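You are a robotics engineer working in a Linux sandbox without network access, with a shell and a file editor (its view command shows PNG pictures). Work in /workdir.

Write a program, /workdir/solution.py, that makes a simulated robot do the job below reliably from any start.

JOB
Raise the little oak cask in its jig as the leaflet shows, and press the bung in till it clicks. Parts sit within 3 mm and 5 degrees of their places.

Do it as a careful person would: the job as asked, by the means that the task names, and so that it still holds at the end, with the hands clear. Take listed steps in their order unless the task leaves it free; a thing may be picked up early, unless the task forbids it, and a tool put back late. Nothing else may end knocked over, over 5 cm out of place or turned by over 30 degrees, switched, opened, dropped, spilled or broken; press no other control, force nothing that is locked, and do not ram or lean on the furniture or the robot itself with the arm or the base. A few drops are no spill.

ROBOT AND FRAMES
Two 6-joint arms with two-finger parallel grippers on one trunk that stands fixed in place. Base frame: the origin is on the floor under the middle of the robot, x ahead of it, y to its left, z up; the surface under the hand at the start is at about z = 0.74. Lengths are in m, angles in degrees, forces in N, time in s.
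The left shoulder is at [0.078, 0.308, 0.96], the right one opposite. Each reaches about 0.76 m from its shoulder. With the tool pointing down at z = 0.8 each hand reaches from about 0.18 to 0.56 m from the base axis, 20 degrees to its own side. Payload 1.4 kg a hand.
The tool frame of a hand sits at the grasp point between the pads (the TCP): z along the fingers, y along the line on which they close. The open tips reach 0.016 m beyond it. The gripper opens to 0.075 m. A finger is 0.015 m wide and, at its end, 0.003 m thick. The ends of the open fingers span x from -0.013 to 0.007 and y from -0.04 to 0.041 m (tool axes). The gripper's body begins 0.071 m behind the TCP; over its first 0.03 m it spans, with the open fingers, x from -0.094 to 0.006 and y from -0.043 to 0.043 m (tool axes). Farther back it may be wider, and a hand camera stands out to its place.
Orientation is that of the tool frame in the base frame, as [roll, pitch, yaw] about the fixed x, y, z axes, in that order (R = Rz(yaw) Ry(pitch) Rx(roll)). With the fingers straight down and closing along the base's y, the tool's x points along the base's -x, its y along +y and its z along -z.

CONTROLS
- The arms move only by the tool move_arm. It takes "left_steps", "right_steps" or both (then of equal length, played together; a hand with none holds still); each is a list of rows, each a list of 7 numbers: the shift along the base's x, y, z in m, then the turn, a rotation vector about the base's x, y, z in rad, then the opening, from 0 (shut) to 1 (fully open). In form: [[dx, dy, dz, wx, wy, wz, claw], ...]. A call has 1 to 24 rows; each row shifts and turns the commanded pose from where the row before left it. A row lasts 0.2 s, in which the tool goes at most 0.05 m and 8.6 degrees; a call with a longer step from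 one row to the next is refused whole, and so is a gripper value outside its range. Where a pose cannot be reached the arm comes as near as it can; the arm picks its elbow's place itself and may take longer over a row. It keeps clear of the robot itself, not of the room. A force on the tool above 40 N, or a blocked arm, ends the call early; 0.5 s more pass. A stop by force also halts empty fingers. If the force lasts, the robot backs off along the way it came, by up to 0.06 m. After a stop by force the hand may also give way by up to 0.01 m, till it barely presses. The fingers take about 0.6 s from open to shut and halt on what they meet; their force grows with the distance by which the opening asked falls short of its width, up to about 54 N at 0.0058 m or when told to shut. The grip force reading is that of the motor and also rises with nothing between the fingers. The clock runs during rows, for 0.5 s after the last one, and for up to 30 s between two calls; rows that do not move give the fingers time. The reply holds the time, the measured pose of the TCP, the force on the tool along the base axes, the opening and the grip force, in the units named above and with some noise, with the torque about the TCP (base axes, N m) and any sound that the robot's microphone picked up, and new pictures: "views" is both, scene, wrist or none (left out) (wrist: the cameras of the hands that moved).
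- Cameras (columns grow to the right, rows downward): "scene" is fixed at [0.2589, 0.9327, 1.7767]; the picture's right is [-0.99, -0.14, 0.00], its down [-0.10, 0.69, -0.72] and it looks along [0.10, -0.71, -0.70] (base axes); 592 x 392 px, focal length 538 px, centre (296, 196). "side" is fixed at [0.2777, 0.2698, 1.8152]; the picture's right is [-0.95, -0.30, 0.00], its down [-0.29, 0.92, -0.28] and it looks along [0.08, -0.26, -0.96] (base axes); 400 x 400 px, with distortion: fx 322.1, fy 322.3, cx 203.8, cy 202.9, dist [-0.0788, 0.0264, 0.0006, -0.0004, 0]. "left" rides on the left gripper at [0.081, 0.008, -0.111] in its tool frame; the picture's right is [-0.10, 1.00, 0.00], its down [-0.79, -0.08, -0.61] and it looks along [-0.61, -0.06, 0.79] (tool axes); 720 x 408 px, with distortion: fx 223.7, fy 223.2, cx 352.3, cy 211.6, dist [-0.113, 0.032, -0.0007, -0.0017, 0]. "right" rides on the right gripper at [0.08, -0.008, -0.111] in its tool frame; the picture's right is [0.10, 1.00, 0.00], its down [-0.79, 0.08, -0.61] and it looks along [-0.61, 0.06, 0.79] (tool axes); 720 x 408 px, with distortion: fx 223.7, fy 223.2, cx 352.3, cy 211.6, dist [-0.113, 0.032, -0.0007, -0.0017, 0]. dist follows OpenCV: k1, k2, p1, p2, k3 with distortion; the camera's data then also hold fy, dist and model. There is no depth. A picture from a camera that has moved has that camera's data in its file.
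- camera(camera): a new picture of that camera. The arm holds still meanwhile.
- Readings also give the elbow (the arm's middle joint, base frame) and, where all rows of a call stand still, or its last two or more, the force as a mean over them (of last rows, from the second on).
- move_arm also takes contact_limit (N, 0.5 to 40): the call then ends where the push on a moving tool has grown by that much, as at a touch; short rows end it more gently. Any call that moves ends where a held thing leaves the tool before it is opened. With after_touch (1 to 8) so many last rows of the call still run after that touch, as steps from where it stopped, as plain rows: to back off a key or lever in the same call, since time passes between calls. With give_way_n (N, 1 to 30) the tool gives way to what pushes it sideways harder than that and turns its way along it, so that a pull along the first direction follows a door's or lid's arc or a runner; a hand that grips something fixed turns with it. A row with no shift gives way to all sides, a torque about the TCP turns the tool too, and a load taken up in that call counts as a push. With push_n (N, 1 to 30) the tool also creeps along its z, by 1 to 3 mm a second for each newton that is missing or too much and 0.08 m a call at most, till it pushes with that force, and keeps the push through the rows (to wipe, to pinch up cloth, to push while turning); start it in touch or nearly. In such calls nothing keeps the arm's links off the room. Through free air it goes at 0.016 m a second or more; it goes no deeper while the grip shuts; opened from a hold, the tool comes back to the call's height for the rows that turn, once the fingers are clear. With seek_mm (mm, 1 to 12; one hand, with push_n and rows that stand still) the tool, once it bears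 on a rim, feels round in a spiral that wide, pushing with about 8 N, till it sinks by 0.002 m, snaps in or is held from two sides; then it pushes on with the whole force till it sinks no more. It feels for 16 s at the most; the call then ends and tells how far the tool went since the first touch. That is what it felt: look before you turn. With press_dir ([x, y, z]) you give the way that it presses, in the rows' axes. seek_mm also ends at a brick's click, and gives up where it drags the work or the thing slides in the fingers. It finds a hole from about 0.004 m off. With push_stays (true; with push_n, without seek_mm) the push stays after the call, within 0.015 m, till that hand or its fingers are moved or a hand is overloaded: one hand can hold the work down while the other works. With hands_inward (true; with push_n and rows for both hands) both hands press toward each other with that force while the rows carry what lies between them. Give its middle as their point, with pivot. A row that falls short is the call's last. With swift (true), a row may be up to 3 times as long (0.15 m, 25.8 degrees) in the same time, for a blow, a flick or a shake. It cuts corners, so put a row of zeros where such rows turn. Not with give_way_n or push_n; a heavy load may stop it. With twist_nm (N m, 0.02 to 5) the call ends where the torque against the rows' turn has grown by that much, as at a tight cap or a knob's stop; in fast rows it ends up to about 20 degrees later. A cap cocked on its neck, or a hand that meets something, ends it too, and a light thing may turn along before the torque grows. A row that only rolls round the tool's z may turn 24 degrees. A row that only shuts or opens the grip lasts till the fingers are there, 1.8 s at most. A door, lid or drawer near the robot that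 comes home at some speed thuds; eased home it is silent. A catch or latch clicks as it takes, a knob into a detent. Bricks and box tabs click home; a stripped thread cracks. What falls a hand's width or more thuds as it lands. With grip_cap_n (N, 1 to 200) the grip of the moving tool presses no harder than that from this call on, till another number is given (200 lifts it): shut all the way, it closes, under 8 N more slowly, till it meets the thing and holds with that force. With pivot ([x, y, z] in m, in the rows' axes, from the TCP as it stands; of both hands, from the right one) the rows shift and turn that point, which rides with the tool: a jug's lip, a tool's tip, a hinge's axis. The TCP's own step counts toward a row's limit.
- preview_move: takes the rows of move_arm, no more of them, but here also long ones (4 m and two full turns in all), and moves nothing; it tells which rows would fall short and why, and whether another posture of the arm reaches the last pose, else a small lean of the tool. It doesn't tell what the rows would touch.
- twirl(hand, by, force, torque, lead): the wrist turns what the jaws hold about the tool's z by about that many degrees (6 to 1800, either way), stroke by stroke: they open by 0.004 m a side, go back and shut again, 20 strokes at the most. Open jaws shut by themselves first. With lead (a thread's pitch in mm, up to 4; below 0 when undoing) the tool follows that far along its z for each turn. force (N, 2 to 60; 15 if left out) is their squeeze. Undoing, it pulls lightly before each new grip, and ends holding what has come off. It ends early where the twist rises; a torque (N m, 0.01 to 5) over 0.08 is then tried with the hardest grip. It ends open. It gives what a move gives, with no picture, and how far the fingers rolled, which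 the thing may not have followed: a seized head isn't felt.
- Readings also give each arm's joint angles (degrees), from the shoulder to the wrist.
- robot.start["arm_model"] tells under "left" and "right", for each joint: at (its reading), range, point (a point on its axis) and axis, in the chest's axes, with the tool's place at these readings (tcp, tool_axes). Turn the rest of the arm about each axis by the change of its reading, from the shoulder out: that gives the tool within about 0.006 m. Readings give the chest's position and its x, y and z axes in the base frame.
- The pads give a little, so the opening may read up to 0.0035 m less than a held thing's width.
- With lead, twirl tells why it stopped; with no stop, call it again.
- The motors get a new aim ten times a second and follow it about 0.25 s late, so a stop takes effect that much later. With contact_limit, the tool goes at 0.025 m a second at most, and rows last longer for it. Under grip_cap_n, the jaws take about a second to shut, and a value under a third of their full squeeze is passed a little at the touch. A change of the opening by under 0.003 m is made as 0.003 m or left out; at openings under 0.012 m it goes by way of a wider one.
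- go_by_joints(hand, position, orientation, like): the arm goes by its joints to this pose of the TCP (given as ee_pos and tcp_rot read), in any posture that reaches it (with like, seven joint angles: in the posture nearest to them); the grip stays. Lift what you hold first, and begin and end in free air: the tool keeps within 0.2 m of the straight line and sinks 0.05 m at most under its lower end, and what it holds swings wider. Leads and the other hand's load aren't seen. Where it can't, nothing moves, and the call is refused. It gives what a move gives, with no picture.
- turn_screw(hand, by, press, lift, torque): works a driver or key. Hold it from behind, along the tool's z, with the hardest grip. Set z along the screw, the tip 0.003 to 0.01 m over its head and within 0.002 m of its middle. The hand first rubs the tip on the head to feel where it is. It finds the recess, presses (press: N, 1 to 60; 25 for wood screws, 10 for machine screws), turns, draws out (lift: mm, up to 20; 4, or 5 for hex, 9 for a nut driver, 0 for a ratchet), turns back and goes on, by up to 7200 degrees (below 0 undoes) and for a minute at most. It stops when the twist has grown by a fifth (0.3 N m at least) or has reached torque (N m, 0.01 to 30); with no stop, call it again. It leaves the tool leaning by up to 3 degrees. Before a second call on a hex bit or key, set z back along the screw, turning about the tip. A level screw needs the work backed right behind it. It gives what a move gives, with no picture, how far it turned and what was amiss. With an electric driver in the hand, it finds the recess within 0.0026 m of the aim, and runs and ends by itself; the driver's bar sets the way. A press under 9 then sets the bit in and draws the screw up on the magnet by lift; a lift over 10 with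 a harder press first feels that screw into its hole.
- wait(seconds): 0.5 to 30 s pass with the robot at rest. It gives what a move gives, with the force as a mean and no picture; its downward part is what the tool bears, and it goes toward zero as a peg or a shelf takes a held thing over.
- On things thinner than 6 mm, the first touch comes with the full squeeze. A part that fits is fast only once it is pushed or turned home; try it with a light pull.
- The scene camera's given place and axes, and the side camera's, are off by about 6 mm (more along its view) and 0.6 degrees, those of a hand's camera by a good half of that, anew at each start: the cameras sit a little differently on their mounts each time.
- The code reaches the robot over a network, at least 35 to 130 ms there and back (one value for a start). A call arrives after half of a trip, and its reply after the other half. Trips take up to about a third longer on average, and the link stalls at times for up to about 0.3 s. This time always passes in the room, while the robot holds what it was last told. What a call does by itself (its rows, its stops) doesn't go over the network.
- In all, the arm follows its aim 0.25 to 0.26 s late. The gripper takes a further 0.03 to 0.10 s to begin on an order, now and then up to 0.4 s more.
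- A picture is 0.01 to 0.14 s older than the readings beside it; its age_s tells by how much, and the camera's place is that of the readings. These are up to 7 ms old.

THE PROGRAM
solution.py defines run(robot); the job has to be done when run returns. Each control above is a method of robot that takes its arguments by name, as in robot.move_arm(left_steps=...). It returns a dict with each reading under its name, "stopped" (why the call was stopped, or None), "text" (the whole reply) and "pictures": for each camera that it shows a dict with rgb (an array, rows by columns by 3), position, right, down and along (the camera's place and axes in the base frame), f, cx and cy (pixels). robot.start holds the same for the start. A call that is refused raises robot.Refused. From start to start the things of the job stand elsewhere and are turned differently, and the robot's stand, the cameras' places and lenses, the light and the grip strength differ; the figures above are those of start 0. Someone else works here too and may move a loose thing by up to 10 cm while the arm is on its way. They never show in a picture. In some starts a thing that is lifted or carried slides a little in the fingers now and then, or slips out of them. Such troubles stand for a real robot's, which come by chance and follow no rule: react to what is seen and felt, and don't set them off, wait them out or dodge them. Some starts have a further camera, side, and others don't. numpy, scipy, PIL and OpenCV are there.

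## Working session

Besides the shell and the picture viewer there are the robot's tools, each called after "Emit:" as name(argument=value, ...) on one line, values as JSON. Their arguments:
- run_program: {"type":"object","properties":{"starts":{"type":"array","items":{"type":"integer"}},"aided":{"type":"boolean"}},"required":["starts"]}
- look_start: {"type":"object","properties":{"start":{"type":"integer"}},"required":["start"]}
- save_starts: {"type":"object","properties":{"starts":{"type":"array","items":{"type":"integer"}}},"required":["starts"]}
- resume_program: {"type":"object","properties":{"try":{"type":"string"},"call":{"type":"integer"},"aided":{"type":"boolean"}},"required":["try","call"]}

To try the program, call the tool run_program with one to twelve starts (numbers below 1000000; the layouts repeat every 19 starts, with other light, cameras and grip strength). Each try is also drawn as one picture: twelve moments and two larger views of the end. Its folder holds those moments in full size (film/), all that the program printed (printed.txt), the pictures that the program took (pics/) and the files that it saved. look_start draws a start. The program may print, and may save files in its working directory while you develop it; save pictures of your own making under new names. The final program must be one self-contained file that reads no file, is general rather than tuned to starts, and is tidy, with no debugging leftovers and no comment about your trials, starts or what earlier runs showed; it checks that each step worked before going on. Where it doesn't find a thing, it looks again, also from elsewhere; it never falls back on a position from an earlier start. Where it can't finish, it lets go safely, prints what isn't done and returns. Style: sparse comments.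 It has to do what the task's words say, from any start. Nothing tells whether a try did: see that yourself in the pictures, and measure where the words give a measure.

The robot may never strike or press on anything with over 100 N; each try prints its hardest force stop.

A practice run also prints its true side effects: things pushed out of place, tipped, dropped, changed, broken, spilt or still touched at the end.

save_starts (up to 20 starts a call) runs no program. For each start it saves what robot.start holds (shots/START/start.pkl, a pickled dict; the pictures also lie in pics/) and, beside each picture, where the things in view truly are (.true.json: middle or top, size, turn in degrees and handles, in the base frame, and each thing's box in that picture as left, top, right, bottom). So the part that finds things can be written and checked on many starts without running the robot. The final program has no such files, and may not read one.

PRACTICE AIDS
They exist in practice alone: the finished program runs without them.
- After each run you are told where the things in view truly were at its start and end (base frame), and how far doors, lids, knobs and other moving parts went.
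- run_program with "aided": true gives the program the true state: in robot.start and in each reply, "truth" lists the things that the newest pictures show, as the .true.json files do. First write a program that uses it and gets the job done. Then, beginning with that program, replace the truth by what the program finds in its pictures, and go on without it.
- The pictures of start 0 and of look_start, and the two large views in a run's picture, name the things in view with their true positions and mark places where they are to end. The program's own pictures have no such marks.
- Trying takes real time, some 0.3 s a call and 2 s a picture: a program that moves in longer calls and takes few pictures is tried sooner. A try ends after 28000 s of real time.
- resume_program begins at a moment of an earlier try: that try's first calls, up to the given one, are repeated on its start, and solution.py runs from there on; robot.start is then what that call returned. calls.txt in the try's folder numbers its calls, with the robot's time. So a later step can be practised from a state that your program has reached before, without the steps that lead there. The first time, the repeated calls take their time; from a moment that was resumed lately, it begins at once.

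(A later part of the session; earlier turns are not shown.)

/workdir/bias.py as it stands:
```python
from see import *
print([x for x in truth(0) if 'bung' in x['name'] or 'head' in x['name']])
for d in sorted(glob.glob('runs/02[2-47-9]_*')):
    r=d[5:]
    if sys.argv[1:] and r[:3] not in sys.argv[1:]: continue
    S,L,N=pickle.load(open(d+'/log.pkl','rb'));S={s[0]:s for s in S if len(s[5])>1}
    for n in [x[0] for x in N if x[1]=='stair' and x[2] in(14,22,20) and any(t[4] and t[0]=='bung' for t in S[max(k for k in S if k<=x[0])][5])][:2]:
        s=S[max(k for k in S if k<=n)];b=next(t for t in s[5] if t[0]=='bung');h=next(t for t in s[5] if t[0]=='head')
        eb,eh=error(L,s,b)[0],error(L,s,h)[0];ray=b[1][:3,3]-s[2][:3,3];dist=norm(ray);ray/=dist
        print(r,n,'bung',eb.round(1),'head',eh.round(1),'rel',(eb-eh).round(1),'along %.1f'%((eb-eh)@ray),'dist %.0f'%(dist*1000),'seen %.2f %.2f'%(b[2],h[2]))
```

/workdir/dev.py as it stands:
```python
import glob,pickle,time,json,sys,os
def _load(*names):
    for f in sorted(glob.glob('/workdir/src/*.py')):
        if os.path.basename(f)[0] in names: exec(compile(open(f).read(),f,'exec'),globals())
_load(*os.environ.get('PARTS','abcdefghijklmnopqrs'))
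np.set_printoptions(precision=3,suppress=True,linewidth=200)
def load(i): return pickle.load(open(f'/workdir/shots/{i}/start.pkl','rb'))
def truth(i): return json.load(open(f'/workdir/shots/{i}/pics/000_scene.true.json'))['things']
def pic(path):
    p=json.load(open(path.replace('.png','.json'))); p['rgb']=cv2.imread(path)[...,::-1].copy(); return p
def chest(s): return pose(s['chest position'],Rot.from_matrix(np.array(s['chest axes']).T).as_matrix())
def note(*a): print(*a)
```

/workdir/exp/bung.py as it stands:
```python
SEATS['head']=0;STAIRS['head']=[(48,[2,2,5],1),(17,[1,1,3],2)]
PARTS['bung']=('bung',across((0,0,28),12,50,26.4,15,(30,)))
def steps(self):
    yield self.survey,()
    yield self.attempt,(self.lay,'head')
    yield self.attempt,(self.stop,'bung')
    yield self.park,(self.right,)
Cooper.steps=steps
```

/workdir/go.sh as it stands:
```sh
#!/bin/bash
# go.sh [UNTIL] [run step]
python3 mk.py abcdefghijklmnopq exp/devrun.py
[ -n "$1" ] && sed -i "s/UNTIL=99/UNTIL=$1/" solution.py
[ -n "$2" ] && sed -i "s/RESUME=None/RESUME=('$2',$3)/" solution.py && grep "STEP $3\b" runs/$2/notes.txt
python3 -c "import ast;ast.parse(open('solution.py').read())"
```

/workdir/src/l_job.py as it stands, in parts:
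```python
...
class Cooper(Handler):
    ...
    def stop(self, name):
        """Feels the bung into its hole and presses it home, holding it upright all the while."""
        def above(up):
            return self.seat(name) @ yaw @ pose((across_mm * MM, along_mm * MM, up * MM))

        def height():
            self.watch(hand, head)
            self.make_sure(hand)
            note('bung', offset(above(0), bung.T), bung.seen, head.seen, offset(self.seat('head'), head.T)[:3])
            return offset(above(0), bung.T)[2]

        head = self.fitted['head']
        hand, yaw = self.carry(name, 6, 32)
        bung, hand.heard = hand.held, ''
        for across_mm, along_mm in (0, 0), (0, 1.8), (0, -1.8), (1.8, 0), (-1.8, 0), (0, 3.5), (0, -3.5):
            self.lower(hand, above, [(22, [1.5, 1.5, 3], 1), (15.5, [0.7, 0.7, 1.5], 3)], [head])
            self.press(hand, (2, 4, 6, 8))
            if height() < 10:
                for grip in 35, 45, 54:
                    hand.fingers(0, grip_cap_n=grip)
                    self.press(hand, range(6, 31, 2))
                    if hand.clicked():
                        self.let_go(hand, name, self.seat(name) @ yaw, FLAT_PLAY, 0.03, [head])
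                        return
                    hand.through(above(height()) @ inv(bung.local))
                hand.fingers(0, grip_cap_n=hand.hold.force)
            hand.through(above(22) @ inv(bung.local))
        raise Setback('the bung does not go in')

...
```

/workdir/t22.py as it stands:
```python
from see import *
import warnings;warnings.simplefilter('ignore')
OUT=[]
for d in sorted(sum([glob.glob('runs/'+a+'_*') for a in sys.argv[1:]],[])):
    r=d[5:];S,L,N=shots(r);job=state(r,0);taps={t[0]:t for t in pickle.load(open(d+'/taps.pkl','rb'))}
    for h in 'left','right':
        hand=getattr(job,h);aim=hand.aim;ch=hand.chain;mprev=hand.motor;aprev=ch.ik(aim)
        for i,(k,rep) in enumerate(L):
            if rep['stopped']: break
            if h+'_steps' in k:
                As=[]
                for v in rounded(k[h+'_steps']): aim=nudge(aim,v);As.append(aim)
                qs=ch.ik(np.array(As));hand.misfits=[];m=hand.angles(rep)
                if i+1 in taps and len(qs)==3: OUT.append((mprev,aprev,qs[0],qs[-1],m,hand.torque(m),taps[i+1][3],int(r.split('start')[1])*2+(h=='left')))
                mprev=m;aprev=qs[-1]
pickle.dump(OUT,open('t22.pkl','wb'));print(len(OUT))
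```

Emit:
run_program(starts=[4,6,15,11,0,8], aided=true)

```text
start 4: the program ran to its end; ended at 219 s after 114 calls; force stops 0; side effects: none; picture: runs/027_start4/film.png
truly, at the start (base frame, m): small hoop middle [0.392, 0.148, 0.748], turned -85.0 degrees; large hoop middle [0.413, -0.262, 0.747], turned -89.0 degrees; large hoop middle [0.402, 0.294, 0.747], turned -80.0 degrees; small hoop middle [0.423, -0.421, 0.748], turned -93.0 degrees; cask bottom middle [0.399, 0.022, 0.757], turned -91.0 degrees; oak stave middle [0.508, 0.092, 0.818], turned -90.0 degrees; oak stave middle [0.508, 0.148, 0.818], turned -90.0 degrees; oak stave middle [0.508, 0.204, 0.818], turned -90.0 degrees; oak stave middle [0.508, 0.26, 0.818], turned -90.0 degrees; oak stave middle [0.508, 0.316, 0.818], turned -90.0 degrees; oak stave middle [0.508, -0.192, 0.818], turned -90.0 degrees; oak stave middle [0.508, -0.248, 0.818], turned -90.0 degrees; oak stave middle [0.508, -0.304, 0.818], turned -90.0 degrees; oak stave middle [0.508, -0.36, 0.818], turned -90.0 degrees; cask head middle [0.376, -0.107, 0.754], turned -85.0 degrees; bung middle [0.631, -0.431, 0.754], turned -104.0 degrees
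truly, at the end (base frame, m): small hoop middle [0.392, 0.148, 0.748], turned -85.0 degrees; large hoop middle [0.413, -0.262, 0.747], turned -89.0 degrees; large hoop middle [0.402, 0.294, 0.747], turned -80.0 degrees; small hoop middle [0.423, -0.421, 0.748], turned -93.0 degrees; cask bottom middle [0.399, 0.022, 0.757], turned -91.0 degrees; oak stave middle [0.508, 0.092, 0.818], turned -90.0 degrees; oak stave middle [0.508, 0.148, 0.818], turned -90.0 degrees; oak stave middle [0.508, 0.204, 0.818], turned -90.0 degrees; oak stave middle [0.508, 0.26, 0.818], turned -90.0 degrees; oak stave middle [0.508, 0.316, 0.818], turned -90.0 degrees; oak stave middle [0.508, -0.192, 0.818], turned -90.0 degrees; oak stave middle [0.508, -0.248, 0.818], turned -90.0 degrees; oak stave middle [0.508, -0.304, 0.818], turned -90.0 degrees; oak stave middle [0.508, -0.36, 0.818], turned -90.0 degrees; cask head middle [0.541, -0.049, 0.77], turned -83.0 degrees; bung middle [0.541, -0.049, 0.785], turned -73.0 degrees

start 6: the program ran to its end; ended at 238 s after 90 calls; force stops 0; side effects: none; picture: runs/027_start6/film.png
truly, at the start (base frame, m): small hoop middle [0.418, 0.153, 0.748], turned -95.0 degrees; large hoop middle [0.416, -0.256, 0.747], turned -92.0 degrees; large hoop middle [0.418, 0.288, 0.747], turned -90.0 degrees; small hoop middle [0.396, -0.433, 0.748], turned -111.0 degrees; cask bottom middle [0.399, 0.025, 0.757], turned -95.0 degrees; oak stave middle [0.508, 0.092, 0.818], turned -90.0 degrees; oak stave middle [0.508, 0.148, 0.818], turned -90.0 degrees; oak stave middle [0.508, 0.204, 0.818], turned -90.0 degrees; oak stave middle [0.508, 0.26, 0.818], turned -90.0 degrees; oak stave middle [0.508, 0.316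, 0.818], turned -90.0 degrees; oak stave middle [0.508, -0.192, 0.818], turned -90.0 degrees; oak stave middle [0.508, -0.248, 0.818], turned -90.0 degrees; oak stave middle [0.508, -0.304, 0.818], turned -90.0 degrees; oak stave middle [0.508, -0.36, 0.818], turned -90.0 degrees; cask head middle [0.38, -0.107, 0.754], turned -85.0 degrees; bung middle [0.507, -0.443, 0.754], turned -112.0 degrees
truly, at the end (base frame, m): small hoop middle [0.418, 0.153, 0.748], turned -95.0 degrees; large hoop middle [0.416, -0.256, 0.747], turned -92.0 degrees; large hoop middle [0.418, 0.288, 0.747], turned -90.0 degrees; small hoop middle [0.396, -0.433, 0.748], turned -111.0 degrees; cask bottom middle [0.399, 0.025, 0.757], turned -95.0 degrees; oak stave middle [0.508, 0.092, 0.818], turned -90.0 degrees; oak stave middle [0.508, 0.148, 0.818], turned -90.0 degrees; oak stave middle [0.508, 0.204, 0.818], turned -90.0 degrees; oak stave middle [0.508, 0.26, 0.818], turned -90.0 degrees; oak stave middle [0.508, 0.316, 0.818], turned -90.0 degrees; oak stave middle [0.508, -0.192, 0.818], turned -90.0 degrees; oak stave middle [0.508, -0.248, 0.818], turned -90.0 degrees; oak stave middle [0.508, -0.304, 0.818], turned -90.0 degrees; oak stave middle [0.508, -0.36, 0.818], turned -90.0 degrees; cask head middle [0.541, -0.05, 0.77], turned -83.0 degrees; bung middle [0.541, -0.05, 0.785], turned -163.0 degrees

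start 15: the program ran to its end; ended at 298 s after 137 calls; force stops 0; side effects: none; picture: runs/027_start15/film.png
truly, at the start (base frame, m): small hoop middle [0.368, 0.131, 0.748], turned -90.0 degrees; large hoop middle [0.398, -0.25, 0.747], turned -90.0 degrees; large hoop middle [0.401, 0.293, 0.747], turned -93.0 degrees; small hoop middle [0.406, -0.427, 0.748], turned -81.0 degrees; cask bottom middle [0.433, 0.012, 0.757], turned -94.0 degrees; oak stave middle [0.508, 0.092, 0.818], turned -90.0 degrees; oak stave middle [0.508, 0.148, 0.818], turned -90.0 degrees; oak stave middle [0.508, 0.204, 0.818], turned -90.0 degrees; oak stave middle [0.508, 0.26, 0.818], turned -90.0 degrees; oak stave middle [0.508, 0.316, 0.818], turned -90.0 degrees; oak stave middle [0.508, -0.192, 0.818], turned -90.0 degrees; oak stave middle [0.508, -0.248, 0.818], turned -90.0 degrees; oak stave middle [0.508, -0.304, 0.818], turned -90.0 degrees; oak stave middle [0.508, -0.36, 0.818], turned -90.0 degrees; cask head middle [0.409, -0.113, 0.754], turned -100.0 degrees; bung middle [0.534, -0.457, 0.754], turned -91.0 degrees
truly, at the end (base frame, m): small hoop middle [0.368, 0.131, 0.748], turned -90.0 degrees; large hoop middle [0.398, -0.25, 0.747], turned -90.0 degrees; large hoop middle [0.401, 0.293, 0.747], turned -93.0 degrees; small hoop middle [0.406, -0.427, 0.748], turned -81.0 degrees; cask bottom middle [0.433, 0.012, 0.757], turned -94.0 degrees; oak stave middle [0.508, 0.092, 0.818], turned -90.0 degrees; oak stave middle [0.508, 0.148, 0.818], turned -90.0 degrees; oak stave middle [0.508, 0.204, 0.818], turned -90.0 degrees; oak stave middle [0.508, 0.26, 0.818], turned -90.0 degrees; oak stave middle [0.508, 0.316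, 0.818], turned -90.0 degrees; oak stave middle [0.508, -0.192, 0.818], turned -90.0 degrees; oak stave middle [0.508, -0.248, 0.818], turned -90.0 degrees; oak stave middle [0.508, -0.304, 0.818], turned -90.0 degrees; oak stave middle [0.508, -0.36, 0.818], turned -90.0 degrees; cask head middle [0.543, -0.049, 0.77], turned -105.0 degrees; bung middle [0.543, -0.049, 0.785], turned -60.0 degrees

start 11: the program ran to its end; ended at 174 s after 67 calls; force stops 0; side effects: none; picture: runs/027_start11/film.png
truly, at the start (base frame, m): small hoop middle [0.369, 0.142, 0.748], turned -88.0 degrees; large hoop middle [0.41, -0.251, 0.747], turned -97.0 degrees; large hoop middle [0.397, 0.298, 0.747], turned -88.0 degrees; small hoop middle [0.409, -0.425, 0.748], turned -109.0 degrees; cask bottom middle [0.429, 0.014, 0.757], turned -99.0 degrees; oak stave middle [0.508, 0.092, 0.818], turned -90.0 degrees; oak stave middle [0.508, 0.148, 0.818], turned -90.0 degrees; oak stave middle [0.508, 0.204, 0.818], turned -90.0 degrees; oak stave middle [0.508, 0.26, 0.818], turned -90.0 degrees; oak stave middle [0.508, 0.316, 0.818], turned -90.0 degrees; oak stave middle [0.508, -0.192, 0.818], turned -90.0 degrees; oak stave middle [0.508, -0.248, 0.818], turned -90.0 degrees; oak stave middle [0.508, -0.304, 0.818], turned -90.0 degrees; oak stave middle [0.508, -0.36, 0.818], turned -90.0 degrees; cask head middle [0.391, -0.11, 0.754], turned -93.0 degrees; bung middle [0.563, -0.369, 0.754], turned -70.0 degrees
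truly, at the end (base frame, m): small hoop middle [0.369, 0.142, 0.748], turned -88.0 degrees; large hoop middle [0.41, -0.251, 0.747], turned -97.0 degrees; large hoop middle [0.397, 0.298, 0.747], turned -88.0 degrees; small hoop middle [0.409, -0.425, 0.748], turned -109.0 degrees; cask bottom middle [0.429, 0.014, 0.757], turned -99.0 degrees; oak stave middle [0.508, 0.092, 0.818], turned -90.0 degrees; oak stave middle [0.508, 0.148, 0.818], turned -90.0 degrees; oak stave middle [0.508, 0.204, 0.818], turned -90.0 degrees; oak stave middle [0.508, 0.26, 0.818], turned -90.0 degrees; oak stave middle [0.508, 0.316, 0.818], turned -90.0 degrees; oak stave middle [0.508, -0.192, 0.818], turned -90.0 degrees; oak stave middle [0.508, -0.248, 0.818], turned -90.0 degrees; oak stave middle [0.508, -0.304, 0.818], turned -90.0 degrees; oak stave middle [0.508, -0.36, 0.818], turned -90.0 degrees; cask head middle [0.543, -0.049, 0.77], turned -97.0 degrees; bung middle [0.563, -0.369, 0.754], turned -70.0 degrees
2 Failed('no way to take a part to its place')

start 0: the program ran to its end; ended at 215 s after 102 calls; force stops 0; side effects: none; picture: runs/027_start0/film.png
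truly, at the start (base frame, m): small hoop middle [0.384, 0.156, 0.748], turned -76.0 degrees; large hoop middle [0.415, -0.259, 0.747], turned -96.0 degrees; large hoop middle [0.423, 0.306, 0.747], turned -89.0 degrees; small hoop middle [0.386, -0.436, 0.748], turned -91.0 degrees; cask bottom middle [0.376, 0.026, 0.757], turned -98.0 degrees; oak stave middle [0.508, 0.092, 0.818], turned -90.0 degrees; oak stave middle [0.508, 0.148, 0.818], turned -90.0 degrees; oak stave middle [0.508, 0.204, 0.818], turned -90.0 degrees; oak stave middle [0.508, 0.26, 0.818], turned -90.0 degrees; oak stave middle [0.508, 0.316, 0.818], turned -90.0 degrees; oak stave middle [0.508, -0.192, 0.818], turned -90.0 degrees; oak stave middle [0.508, -0.248, 0.818], turned -90.0 degrees; oak stave middle [0.508, -0.304, 0.818], turned -90.0 degrees; oak stave middle [0.508, -0.36, 0.818], turned -90.0 degrees; cask head middle [0.413, -0.118, 0.754], turned -84.0 degrees; bung middle [0.482, -0.475, 0.754], turned -58.0 degrees
truly, at the end (base frame, m): small hoop middle [0.384, 0.156, 0.748], turned -76.0 degrees; large hoop middle [0.415, -0.259, 0.747], turned -96.0 degrees; large hoop middle [0.423, 0.306, 0.747], turned -89.0 degrees; small hoop middle [0.386, -0.436, 0.748], turned -91.0 degrees; cask bottom middle [0.376, 0.026, 0.757], turned -98.0 degrees; oak stave middle [0.508, 0.092, 0.818], turned -90.0 degrees; oak stave middle [0.508, 0.148, 0.818], turned -90.0 degrees; oak stave middle [0.508, 0.204, 0.818], turned -90.0 degrees; oak stave middle [0.508, 0.26, 0.818], turned -90.0 degrees; oak stave middle [0.508, 0.316, 0.818], turned -90.0 degrees; oak stave middle [0.508, -0.192, 0.818], turned -90.0 degrees; oak stave middle [0.508, -0.248, 0.818],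 turned -90.0 degrees; oak stave middle [0.508, -0.304, 0.818], turned -90.0 degrees; oak stave middle [0.508, -0.36, 0.818], turned -90.0 degrees; cask head middle [0.543, -0.049, 0.77], turned -78.0 degrees; bung middle [0.543, -0.049, 0.785], turned -11.0 degrees

start 8: the program ran to its end; ended at 215 s after 104 calls; force stops 0; side effects: none; picture: runs/027_start8/film.png
truly, at the start (base frame, m): small hoop middle [0.398, 0.167, 0.748], turned -97.0 degrees; large hoop middle [0.394, -0.239, 0.747], turned -94.0 degrees; large hoop middle [0.395, 0.339, 0.747], turned -96.0 degrees; small hoop middle [0.404, -0.379, 0.748], turned -89.0 degrees; cask bottom middle [0.436, 0.021, 0.757], turned -85.0 degrees; oak stave middle [0.508, 0.092, 0.818], turned -90.0 degrees; oak stave middle [0.508, 0.148, 0.818], turned -90.0 degrees; oak stave middle [0.508, 0.204, 0.818], turned -90.0 degrees; oak stave middle [0.508, 0.26, 0.818], turned -90.0 degrees; oak stave middle [0.508, 0.316, 0.818], turned -90.0 degrees; oak stave middle [0.508, -0.192, 0.818], turned -90.0 degrees; oak stave middle [0.508, -0.248, 0.818], turned -90.0 degrees; oak stave middle [0.508, -0.304, 0.818], turned -90.0 degrees; oak stave middle [0.508, -0.36, 0.818], turned -90.0 degrees; cask head middle [0.396, -0.101, 0.754], turned -82.0 degrees; bung middle [0.521, -0.479, 0.754], turned -76.0 degrees
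truly, at the end (base frame, m): small hoop middle [0.398, 0.167, 0.748], turned -97.0 degrees; large hoop middle [0.394, -0.239, 0.747], turned -94.0 degrees; large hoop middle [0.395, 0.339, 0.747], turned -96.0 degrees; small hoop middle [0.404, -0.379, 0.748], turned -89.0 degrees; cask bottom middle [0.436, 0.021, 0.757], turned -85.0 degrees; oak stave middle [0.508, 0.092, 0.818], turned -90.0 degrees; oak stave middle [0.508, 0.148, 0.818], turned -90.0 degrees; oak stave middle [0.508, 0.204, 0.818], turned -90.0 degrees; oak stave middle [0.508, 0.26, 0.818], turned -90.0 degrees; oak stave middle [0.508, 0.316, 0.818], turned -90.0 degrees; oak stave middle [0.508, -0.192, 0.818], turned -90.0 degrees; oak stave middle [0.508, -0.248, 0.818], turned -90.0 degrees; oak stave middle [0.508, -0.304, 0.818], turned -90.0 degrees; oak stave middle [0.508, -0.36, 0.818], turned -90.0 degrees; cask head middle [0.543, -0.049, 0.77], turned -92.0 degrees; bung middle [0.543, -0.049, 0.785], turned -36.0 degrees
```

```bash
cd /workdir; export OMP_NUM_THREADS=1; for r in runs/027_*; do echo == $r; awk '/STEP 2 /{f=1} f' $r/notes.txt | grep -v "^[0-9]* press [24]* " | cut -c1-150 | head -50; done; python3 bias.py 027
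```

```text
== runs/027_start0
52 STEP 2 ('bung',) 40
52 plan 0.006634 right bung [ 485.8 -468.7] lean 30 [  -0.   -0. -110.]
64 grip bung [ 0.6 -0.   0.1 -0.  -0.1  0. ] 0.0263
66 held bung 1 46 0.0263 [   0.    -3.3   34.1 -110.7  110.2   28.9]
67 way [0.] [0. 0. 0.] [0. 0. 0.] [0. 0. 0.] [74.2 73.  71.6]
70 held bung 0.9773 44 0.0263 [  -0.1   -3.3   34.2 -110.6  110.2   28.5]
73 stair 22 [ 0.5 -1.2 -0.7 -0.7  0.   0.4] 0.9729
82 stair 15.5 [-0.3  0.  -0.3 -0.8  0.5 -0.2] 0.8515
85 press 6 [-5.7, -0.9, 5.6] [540.8 -45.8 810. ] [28.2 51.4 70.  30.2 90.2 -5. ] 
86 press 8 [-3.2, -1.3, 8.7] [540.5 -45.9 808.8] [28.2 51.6 69.9 30.3 90.2 -5. ] 
88 bung [-0.3 -0.2  5.8 -1.9  0.5 -0.4] 0.8709 0.8679 [0.5 0.4 0.3]
90 press 6 [-4.2, -1.1, 6.4] [541.5 -46.5 810.6] [28.2 51.6 69.8 30.4 90.3 -5. ] 
91 press 8 [-1.9, -1.2, 8.8] [541.4 -46.7 810. ] [28.2 51.7 69.8 30.4 90.2 -5. ] 
92 press 10 [-3.7, -2.0, 11.0] [541.  -46.2 808.9] [28.3 51.9 69.5 30.6 90.2 -5. ] 
93 press 12 [-1.8, -0.7, 12.0] [540.5 -46.  808.2] [28.3 52.  69.6 30.6 90.2 -5. ] 
94 press 14 [-2.6, -1.2, 14.3] [539.6 -45.8 806.9] [28.4 52.1 69.6 30.7 90.2 -5. ] 
95 press 16 [-4.5, -1.2, 16.6] [539.  -46.7 802.7] [28.3 52.6 69.4 30.8 90.2 -5. ] snap
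100 let go bung 0.9286 42 [-0.1  1.2  0.  -0.   0.  -0. ]
100 STEP 3 () 55
== runs/027_start11
67 STEP 2 ('bung',) 54
67 FAIL Failed('no way to take a part to its place') [('attempt', 1739), ('stop', 1687), ('carry', 1515), ('fetch', 1491)]
== runs/027_start15
73 STEP 2 ('bung',) 70
73 plan 0.009367 right bung [ 527.7 -457.4] lean 30 [ -0.  -0. -90.]
85 grip bung [ 0.4  0.  -0.1  0.  -0.2  0. ] 0.0263
87 held bung 0.9332 46 0.0263 [   0.1   -3.    33.5 -110.6  110.8   29.3]
88 way [0.] [0. 0. 0.] [0. 0. 0.] [0. 0. 0.] [70.6 69.4 68. ]
91 held bung 0.9762 42 0.0263 [   0.    -3.3   33.7 -110.5  110.6   29. ]
100 stair 22 [ 1.1 -1.9 -2.3 -1.2  0.  -0.3] 0.864
118 stair 15.5 [ 0.2  0.3  0.3 -0.8  0.1  0.1] 0.8835
121 press 6 [-0.3, 0.1, 5.3] [536.6 -53.5 813.1] [26.8 52.8 67.5 33.  88.9  1. ] 
122 press 8 [-3.6, -2.4, 6.8] [536.3 -53.6 809.1] [26.8 53.3 67.5 32.8 88.9  1. ] 
124 bung [ 0.  -0.   6.3 -1.4  0.1  0. ] 0.9636 0.8762 [0.9 0.2 0.2]
126 press 6 [-2.0, -0.1, 6.2] [536.5 -52.3 810.4] [26.8 53.3 67.4 32.8 88.9  1. ] 
127 press 8 [-1.7, -1.5, 8.0] [536.4 -52.8 809.6] [26.7 53.4 67.4 32.8 88.9  1. ] 
128 press 10 [-1.6, -0.9, 10.6] [535.9 -52.8 808.5] [26.7 53.5 67.5 32.8 88.9  1. ] 
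129 press 12 [-2.8, -0.9, 12.3] [535.5 -52.9 807.4] [26.8 53.6 67.4 32.9 88.9  0.9] 
130 press 14 [-1.2, -1.0, 16.3] [535.2 -53.4 806.4] [26.9 53.7 67.5 32.9 89.   0.9] 
131 press 16 [-2.1, -1.2, 17.1] [534.  -53.9 802.3] [26.9 54.1 67.5 32.9 89.   0.9] snap
136 let go bung 0.8684 38 [ 0.2  0.9  0.  -0.   0.   0. ]
136 STEP 3 () 81
== runs/027_start4
56 STEP 2 ('bung',) 37
56 plan 0.02416 right bung [ 630.7 -428.9] lean 30 [ -0.  -0. -90.]
65 grip bung [ 0.7  0.  -0.1  0.   0.4  0. ] 0.0262
67 held bung 0.9767 43 0.0262 [   0.    -3.6   34.1 -110.   110.3   30. ]
68 way [0.] [0. 0. 0.] [0. 0. 0.] [0. 0. 0.] [76.4 75.3 74. ]
71 held bung 0.9333 45 0.0262 [   0.    -3.7   34.2 -110.1  110.4   29.7]
76 stair 22 [ 1.5  0.3  1.8 -0.3  0.1  0.4] 0.9767
95 stair 15.5 [-0.4  0.2  0.9 -0.6  0.7  0.2] 0.829
98 press 6 [-0.3, -0.6, 6.1] [537.6 -50.6 812.6] [26.7 49.8 73.4 27.7 86.6  1.1] 
99 press 8 [-3.6, -1.9, 7.0] [537.3 -51.4 808.1] [26.6 50.3 73.4 27.5 86.6  1.1] 
101 bung [-0.2 -0.   5.6 -1.3  0.8  0.1] 0.8889 0.8899 [-0.7  0.2  0.3]
103 press 6 [-1.8, 0.2, 5.7] [538.1 -50.7 809.8] [26.5 50.3 73.4 27.5 86.6  1.1] 
104 press 8 [-3.5, -1.6, 8.0] [537.9 -51.  809.2] [26.5 50.4 73.4 27.6 86.6  1.1] 
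105 press 10 [-2.8, -1.4, 10.3] [537.8 -51.  808.1] [26.5 50.5 73.4 27.5 86.7  1.1] 
106 press 12 [-1.6, 0.0, 13.1] [537.3 -50.6 806.9] [26.6 50.6 73.3 27.5 86.7  1.1] 
107 press 14 [-4.6, -1.6, 16.0] [537.1 -51.3 805.5] [26.5 51.  73.  28.  86.7  1.1] 
108 press 16 [-1.8, -0.9, 17.0] [536.2 -51.4 800.7] [26.6 51.6 72.7 28.1 86.7  1.1] snap
113 let go bung 0.8684 38 [-0.1  0.6  0.  -0.  -0.  -0. ]
113 STEP 3 () 46
== runs/027_start6
42 STEP 2 ('bung',) 34
42 plan 0.2725 right bung [ 501.3 -444.1] lean 30 [  0.   0. -10.]
54 grip bung [ 0.3  0.   0.6 -0.  -0.5 -0. ] 0.0262
56 held bung 0.9859 47 0.0262 [  -0.1   -3.7   34.  -111.   111.2   28.3]
57 way [0.] [  0.   0. 180.] [  0.   0. 180.] [  0.   0. 180.] [74.2 73.  71.7]
60 held bung 1 39 0.0262 [  -0.2   -4.    34.4 -111.   111.3   27.6]
65 stair 22 [ 0.2  0.5  1.3 -0.3  0.   0. ] 1
71 stair 15.5 [-0.   0.5 -0.2 -0.8 -0.2  0. ] 0.866
74 press 6 [-4.5, -2.3, 7.0] [534.9 -55.5 812.1] [28.  50.9 70.7 29.6 89.7 -0.8] 
75 press 8 [-3.4, -1.4, 9.7] [534.1 -55.2 808.2] [28.1 51.4 70.6 29.5 89.7 -0.8] 
77 bung [-0.   0.2  5.9 -1.7 -0.1 -0.2] 0.9425 0.8049 [0.1 0.4 0.2]
79 press 6 [-3.2, -3.0, 6.7] [534.8 -53.8 810.4] [28.2 51.4 70.4 29.6 89.7 -0.8] 
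80 press 8 [-3.0, -1.2, 7.9] [534.6 -53.8 809.7] [28.2 51.5 70.4 29.6 89.7 -0.8] 
81 press 10 [-3.7, -2.0, 10.7] [534.6 -54.  808.4] [28.2 51.6 70.4 29.6 89.7 -0.8] 
82 press 12 [-3.6, -2.5, 13.2] [534.7 -54.5 807.4] [28.1 51.9 70.1 29.9 89.7 -0.8] 
83 press 14 [-3.8, -1.4, 15.5] [534.5 -54.5 806. ] [28.  52.1 70.  29.9 89.6 -0.8] 
84 press 16 [-4.3, -1.5, 17.4] [533.7 -55.  801.9] [28.  52.8 69.4 30.4 89.7 -0.8] snap
89 let go bung 0.7805 41 [-0.2  0.   0.   0.  -0.  -0. ]
89 STEP 3 () 97
== runs/027_start8
49 STEP 2 ('bung',) 36
49 plan 0.006857 right bung [ 512.5 -484.5] lean 30 [ 0.  0. 70.]
62 grip bung [ 0.6  0.   0.1 -0.  -0.5  0. ] 0.0261
64 held bung 0.9787 47 0.0261 [ -0.7   2.9  33.9 111.2 111.1 -29.2]
65 way [0.] [  0.   0. 180.] [  0.   0. 180.] [  0.   0. 180.] [74.6 73.3 71.9]
68 held bung 1 44 0.0261 [ -0.8   2.7  33.9 111.4 111.  -28.9]
75 stair 22 [-0.1  0.3  1.4  0.2 -0.  -0.2] 0.9783
84 stair 15.5 [ 0.2 -0.  -0.2  0.3  0.2 -0.2] 0.8832
87 press 6 [-0.8, 0.1, 5.3] [535.4 -58.2 812.8] [27.6 49.8 71.8 30.  90.7  6.5] 
88 press 8 [-2.5, -1.1, 8.1] [534.3 -58.5 807.6] [27.5 50.4 71.8 29.9 90.6  6.5] 
90 regained bung 0.5333 0.8929 [-1.1 -0.2 -1.   0.3 -1.9 -0.2]
90 bung [-0.2  1.6  6.7 -0.8  0.7  0. ] 0.8929 0.8684 [1.1 0.6 0.3]
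92 press 6 [0.9, -0.3, 6.4] [534.8 -57.3 810. ] [27.7 50.3 71.7 30.  90.7  6.6] 
93 press 8 [-1.7, -1.4, 7.4] [534.3 -57.3 809. ] [27.7 50.4 71.8 30.  90.6  6.6] 
94 press 10 [-1.6, -0.4, 9.2] [534.1 -57.5 808.1] [27.7 50.5 71.8 30.  90.7  6.5] 
95 press 12 [-0.2, -0.6, 12.1] [534.4 -58.2 807. ] [27.7 50.6 71.8 29.9 90.6  6.5] 
96 press 14 [0.7, -0.6, 14.9] [533.7 -58.1 805.7] [27.7 50.7 72.  29.7 90.7  6.5] 
97 press 16 [-1.0, 0.4, 17.0] [533.  -58.5 804.6] [27.6 50.8 72.1 29.7 90.7  6.5] 
98 press 18 [0.1, 0.2, 18.3] [533.5 -58.2 800. ] [27.5 51.3 72.1 29.2 90.7  6.5] snap
103 let go bung 0.775 40 [ 0.2 -0.3  0.   0.   0.  -0.1]
103 STEP 3 () 53
[{'name': 'cask head', 'centre': [0.413, -0.118, 0.754], 'size': [0.105, 0.105, 0.029], 'yaw': -84.0, 'tilt': 0, 'foot_top_z': [0.74, 0.769], 'box': [275, 180, 313, 205]}, {'name': 'bung', 'centre': [0.482, -0.475, 0.754], 'size': [0.028, 0.028, 0.028], 'yaw': -58.0, 'tilt': 0, 'foot_top_z': [0.74, 0.768], 'box': [284, 110, 292, 120]}]
027_start0 73 bung [0.5 4.6 0.5] head [1.2 4.5 0.7] rel [-0.6  0.  -0.2] along -0.3 dist 158 seen 0.97 0.83
027_start15 100 bung [-3.6 -2.2  0.9] head [-3.7 -2.4  0.6] rel [0.1 0.2 0.2] along 0.0 dist 160 seen 0.86 0.69
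027_start4 76 bung [-0.4  0.4 -0.1] head [-1.5  0.6  0.6] rel [ 1.1 -0.2 -0.7] along 1.0 dist 155 seen 0.98 0.75
027_start6 65 bung [-4.4 -3.8  0.4] head [-4.9 -3.9  0.6] rel [ 0.5  0.1 -0.2] along 0.5 dist 166 seen 1.00 0.72
027_start8 75 bung [-4.8 -7.   0.6] head [-4.6 -6.8  0.7] rel [-0.3 -0.2 -0.1] along -0.2 dist 162 seen 0.98 0.90
```

```bash
cd /workdir; export OMP_NUM_THREADS=1; sed -i 's/hand.misfits=\[\];//' t22.py; python3 t22.py 027 && python3 t24.py; python3 - <<'E'
from see import *
np.set_printoptions(precision=2,suppress=True,linewidth=220)
for r,a,b in ('027_start4',72,96),('027_start15',92,119):
    T=pickle.load(open(f'runs/{r}/taps.pkl','rb'))
    for t in T:
        if a<=t[0]<=b: print(t[0],t[3],t[4],t[5])
    print()
E
```

```text
115
share moved 0.02631578947368421 rms 0.07982667238203181
J2 0 J4 -1 29 moved 0.00 mean 0.01 rms 0.06 fit [-0.42  0.01] rest 0.06
J2 0 J4 0 11 moved 0.00 mean -0.00 rms 0.02 fit [-0.12 -0.  ] rest 0.02
J2 0 J4 1 17 moved 0.06 mean -0.04 rms 0.08 fit [-1.01 -0.04] rest 0.07
J2 1 J4 -1 23 moved 0.04 mean -0.03 rms 0.12 fit [-0.83 -0.03] rest 0.11
J2 1 J4 0 17 moved 0.06 mean -0.03 rms 0.10 fit [-0.46 -0.03] rest 0.10
J2 1 J4 1 9 moved 0.00 mean -0.03 rms 0.04 fit [ 0.9  -0.03] rest 0.03
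0 42 0 [0. 0. 0. 0. 0. 0. 0.] nan nan
42 52 0 [0. 0. 0. 0. 0. 0. 0.] nan nan
52 62 0 [0. 0. 0. 0. 0. 0. 0.] nan nan
62 200 114 [-0.49  0.05 -0.01 -0.01  0.   -0.01 -0.02] 0.07982667238203181 0.07271363450496107
0 0 20 [ 0.14 -0.01 -0.01] 0.03 0.03
4 0 30 [ 0.3 -0.  -0. ] 0.03 0.03
6 0 11 [-0.36  0.01 -0.02] 0.03 0.02
8 0 21 [-2.75 -0.04  0.03] 0.15 0.13
15 0 32 [-1.4  -0.   -0.02] 0.08 0.07
J 1 -1 0 gain 0.00 stiction nan + nan*load (load nan) rest nan err now nan nan
J 1 1 0 gain 0.00 stiction nan + nan*load (load nan) rest nan err now nan nan
J 2 -1 8 gain 1.54 stiction -1.11 + 0.41*load (load 10.2) rest 0.19 err now 0.17 0.20
J 2 1 49 gain 0.99 stiction 1.21 + 0.18*load (load 10.1) rest 0.25 err now 0.03 0.28
J 3 -1 0 gain 0.00 stiction nan + nan*load (load nan) rest nan err now nan nan
J 3 1 1 gain 0.01 stiction -0.50 + -2.61*load (load 5.2) rest 0.00 err now 0.07 0.00
J 4 -1 56 gain 0.34 stiction 5.70 + -7.80*load (load 0.6) rest 0.26 err now 0.03 0.28
J 4 1 27 gain 0.53 stiction -1.73 + 5.11*load (load 0.6) rest 0.18 err now 0.16 0.22
J 5 -1 23 gain 0.52 stiction 1.25 + -3.28*load (load 0.0) rest 0.09 err now 0.08 0.10
J 5 1 25 gain 0.46 stiction 1.20 + 1.59*load (load 0.0) rest 0.09 err now 0.04 0.10
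J 6 -1 37 gain 0.49 stiction 1.13 + -165.42*load (load 0.0) rest 0.12 err now 0.10 0.12
J 6 1 43 gain 0.41 stiction 0.82 + 16.37*load (load 0.0) rest 0.10 err now 0.09 0.10
73 [ 0.    0.8   0.   -0.34 -0.09  0.  ] [ 0.01  1.03 -0.02 -0.33 -0.1   0.01] [ 0.01  1.03 -0.02 -0.33 -0.3   0.01]
74 [ 0.    0.43  0.   -0.31  0.    0.06] [ 0.07  0.06  0.01 -0.08  0.07  0.22] [ 0.07  0.06  0.01 -0.08  0.07  0.36]
75 [ 0.    0.37  0.   -0.23  0.14 -0.07] [ 0.01  0.12  0.01 -0.2   0.01 -0.32] [ 0.01  0.12  0.01 -0.2   0.21 -0.46]
78 [ 0.    0.8   0.   -0.43 -0.3   0.17] [ 0.    0.49 -0.01 -0.7  -0.28  0.15] [ 0.11  0.49 -0.01 -0.7  -0.48  0.29]
79 [0.   0.54 0.   0.15 0.   0.32] [ 0.    0.47 -0.07  0.46 -0.04  0.38] [-0.1   0.47 -0.07  0.52 -0.04  0.38]
80 [ 0.    0.    0.   -0.15  0.   -0.2 ] [-0.   -0.02  0.02 -0.44  0.04 -0.24] [-0.   -0.02  0.02 -0.5   0.04 -0.38]
81 [0.   0.   0.   0.27 0.   0.14] [-0.07 -0.01 -0.04  0.33 -0.04  0.06] [-0.07 -0.01 -0.04  0.39 -0.04  0.2 ]
82 [ 0.    0.08  0.    0.   -0.17  0.  ] [-0.01  0.01  0.   -0.01 -0.2  -0.  ] [-0.01  0.01  0.   -0.01 -0.2  -0.  ]
83 [ 0.    0.14  0.   -0.12  0.    0.  ] [ 0.03  0.06 -0.08  0.02  0.02  0.01] [ 0.03  0.06 -0.1   0.02  0.02  0.01]
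84 [ 0.    0.11  0.   -0.06  0.   -0.25] [-0.08  0.02  0.   -0.07 -0.1  -0.36] [-0.08  0.02  0.   -0.13 -0.1  -0.5 ]
86 [0.   0.14 0.   0.   0.29 0.  ] [ 0.04  0.26 -0.04 -0.02  0.25  0.03] [ 0.04  0.26 -0.04 -0.02  0.45  0.03]
87 [ 0.   -0.06  0.    0.    0.17  0.  ] [-0.03  0.    0.01 -0.08  0.02  0.03] [-0.03 -0.08  0.01 -0.08  0.02  0.03]
88 [ 0.   -0.14  0.    0.18  0.   -0.23] [ 0.03 -0.2   0.    0.13  0.   -0.31] [ 0.03 -0.27  0.    0.19  0.   -0.31]
89 [0.   0.09 0.   0.   0.18 0.34] [ 0.    0.07 -0.07  0.02  0.12  0.28] [ 0.11  0.22 -0.07  0.02  0.12  0.42]
90 [ 0.    0.    0.    0.11  0.   -0.12] [ 0.   -0.02  0.    0.22  0.   -0.09] [ 0.   -0.02  0.    0.22 -0.12 -0.23]
91 [ 0.    0.    0.   -0.09  0.11  0.24] [ 0.05 -0.01 -0.02 -0.03  0.22  0.29] [ 0.05 -0.01 -0.02 -0.03  0.33  0.43]
93 [ 0.    0.    0.   -0.13 -0.29  0.  ] [-0.02 -0.01 -0.01 -0.54 -0.23 -0.01] [-0.02 -0.01 -0.01 -0.6  -0.43 -0.01]
94 [0.   0.   0.   0.43 0.   0.26] [ 0.   -0.    0.02  0.37  0.03  0.33] [ 0.   -0.    0.02  0.43  0.03  0.33]

93 [ 0.    0.8   0.   -0.48  0.39  0.2 ] [ 0.    1.07 -0.02 -1.12  0.31  0.09] [ 0.11  1.07 -0.02 -1.12  0.31  0.23]
94 [0.   0.   0.   0.44 0.16 0.21] [ 0.07 -0.02  0.03  1.09  0.1   0.24] [ 0.07 -0.02  0.03  1.15  0.1   0.24]
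95 [ 0.   -0.14  0.   -0.53  0.28  0.08] [-0.01 -0.66  0.07 -0.98  0.13  0.03] [-0.01 -0.81  0.07 -1.04  0.13  0.03]
96 [0.   0.5  0.   0.33 0.15 0.08] [ 0.    0.11 -0.07  0.54  0.12  0.14] [ 0.09  0.26 -0.09  0.6   0.12  0.14]
97 [ 0.    0.34  0.    0.    0.   -0.07] [ 0.01  0.08  0.08 -0.02 -0.03  0.  ] [ 0.01  0.08  0.08 -0.02 -0.03 -0.13]
98 [ 0.    0.3   0.   -0.18  0.11  0.  ] [ 0.02  0.07 -0.06 -0.38  0.2   0.01] [ 0.02  0.07 -0.06 -0.44  0.2   0.01]
99 [0.   0.28 0.   0.23 0.   0.06] [ 0.05  0.43 -0.02  0.48  0.01  0.14] [ 0.05  0.43 -0.02  0.54  0.01  0.27]
102 [ 0.    0.59  0.   -0.77 -0.34  0.  ] [ 0.01  0.48  0.08 -1.17 -0.19  0.  ] [ 0.01  0.48  0.08 -1.23 -0.39  0.  ]
103 [ 0.    0.    0.    0.37 -0.11  0.  ] [-0.    0.02 -0.08  0.36 -0.    0.  ] [-0.    0.02 -0.08  0.42 -0.    0.  ]
104 [ 0.    0.12  0.    0.   -0.09  0.  ] [-0.05  0.07 -0.11  0.01 -0.02 -0.02] [-0.05  0.07 -0.11  0.01 -0.02 -0.02]
105 [ 0.    0.    0.    0.17 -0.22  0.  ] [-0.07  0.01 -0.08  0.2  -0.28  0.01] [-0.07  0.01 -0.08  0.2  -0.28  0.01]
106 [ 0.    0.11  0.    0.   -0.19 -0.22] [-0.07  0.09  0.08 -0.   -0.2  -0.23] [-0.07  0.09  0.08 -0.   -0.2  -0.37]
107 [ 0.    0.    0.   -0.1  -0.18  0.  ] [ 0.04  0.02 -0.02 -0.39 -0.11 -0.02] [ 0.04  0.02 -0.02 -0.45 -0.11 -0.02]
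108 [ 0.    0.    0.    0.3   0.   -0.13] [ 0.04 -0.01  0.01  0.25  0.02 -0.12] [ 0.04 -0.01  0.01  0.31  0.02 -0.12]
110 [0.   0.   0.   0.   0.55 0.  ] [ 0.02  0.03 -0.06  0.03  0.49 -0.05] [ 0.02  0.03 -0.06  0.03  0.69 -0.05]
112 [0.   0.   0.   0.08 0.   0.34] [-0.03  0.03 -0.03 -0.   -0.02  0.32] [-0.03  0.03 -0.03 -0.   -0.02  0.46]
113 [0.   0.   0.   0.1  0.   0.15] [-0.06 -0.01 -0.29  0.21  0.02  0.11] [-0.06 -0.01 -0.29  0.21  0.02  0.11]
114 [ 0.    0.13  0.    0.16 -0.29 -0.25] [ 0.04  0.12 -0.02  0.18 -0.33 -0.3 ] [ 0.04  0.12 -0.02  0.18 -0.53 -0.44]
115 [ 0.    0.    0.    0.03  0.11 -0.11] [ 0.01  0.   -0.   -0.    0.   -0.15] [ 0.01  0.   -0.   -0.    0.13 -0.15]
116 [ 0.    0.    0.08 -0.06  0.12  0.  ] [ 0.01 -0.05  0.13 -0.02  0.03  0.  ] [ 0.01 -0.05  0.15 -0.08  0.1   0.  ]
117 [ 0.    0.    0.   -0.06  0.11  0.  ] [ 0.03 -0.04  0.08 -0.21  0.2   0.01] [ 0.03 -0.04  0.08 -0.21  0.2   0.01]
numpy/_core/_methods.py:222: RuntimeWarning: Degrees of freedom <= 0 for slice
  ret = _var(a, axis=axis, dtype=dtype, out=out, ddof=ddof,
numpy/_core/_methods.py:180: RuntimeWarning: invalid value encountered in divide
  arrmean = um.true_divide(arrmean, div, out=arrmean,
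numpy/_core/_methods.py:214: RuntimeWarning: invalid value encountered in scalar divide
  ret = ret.dtype.type(ret / rcount)
/workdir/t24.py:24: RuntimeWarning: invalid value encountered in scalar divide
  print('J',j+1,sg,s.sum(),'gain %.2f stiction %.2f + %.2f*load (load %.1f)'%(c[0],-c[2]/c[0],-c[1]/c[0],abs(tq[s,j]).mean()),'rest %.2f'%(y[s,j]*sg-A@c).std(),'err now %.2f %.2f'%(((y-want)[s,j]*sg).mean(),(y-want)[s,j].std()))
/workdir/t24.py:24: RuntimeWarning: Mean of empty slice.
  print('J',j+1,sg,s.sum(),'gain %.2f stiction %.2f + %.2f*load (load %.1f)'%(c[0],-c[2]/c[0],-c[1]/c[0],abs(tq[s,j]).mean()),'rest %.2f'%(y[s,j]*sg-A@c).std(),'err now %.2f %.2f'%(((y-want)[s,j]*sg).mean(),(y-want)[s,j].std()))
numpy/_core/_methods.py:144: RuntimeWarning: invalid value encountered in scalar divide
  ret = ret.dtype.type(ret / rcount)
```

```bash
cd /workdir; sed -i 's/\[(22, \[1.5, 1.5, 3\], 1), (15.5, \[0.7, 0.7, 1.5\], 3)\]/[(22, [2, 2, 3], 1), (16, [1, 1, 2], 2)]/' src/l_job.py; ./go.sh
```

```text
(no output)
```

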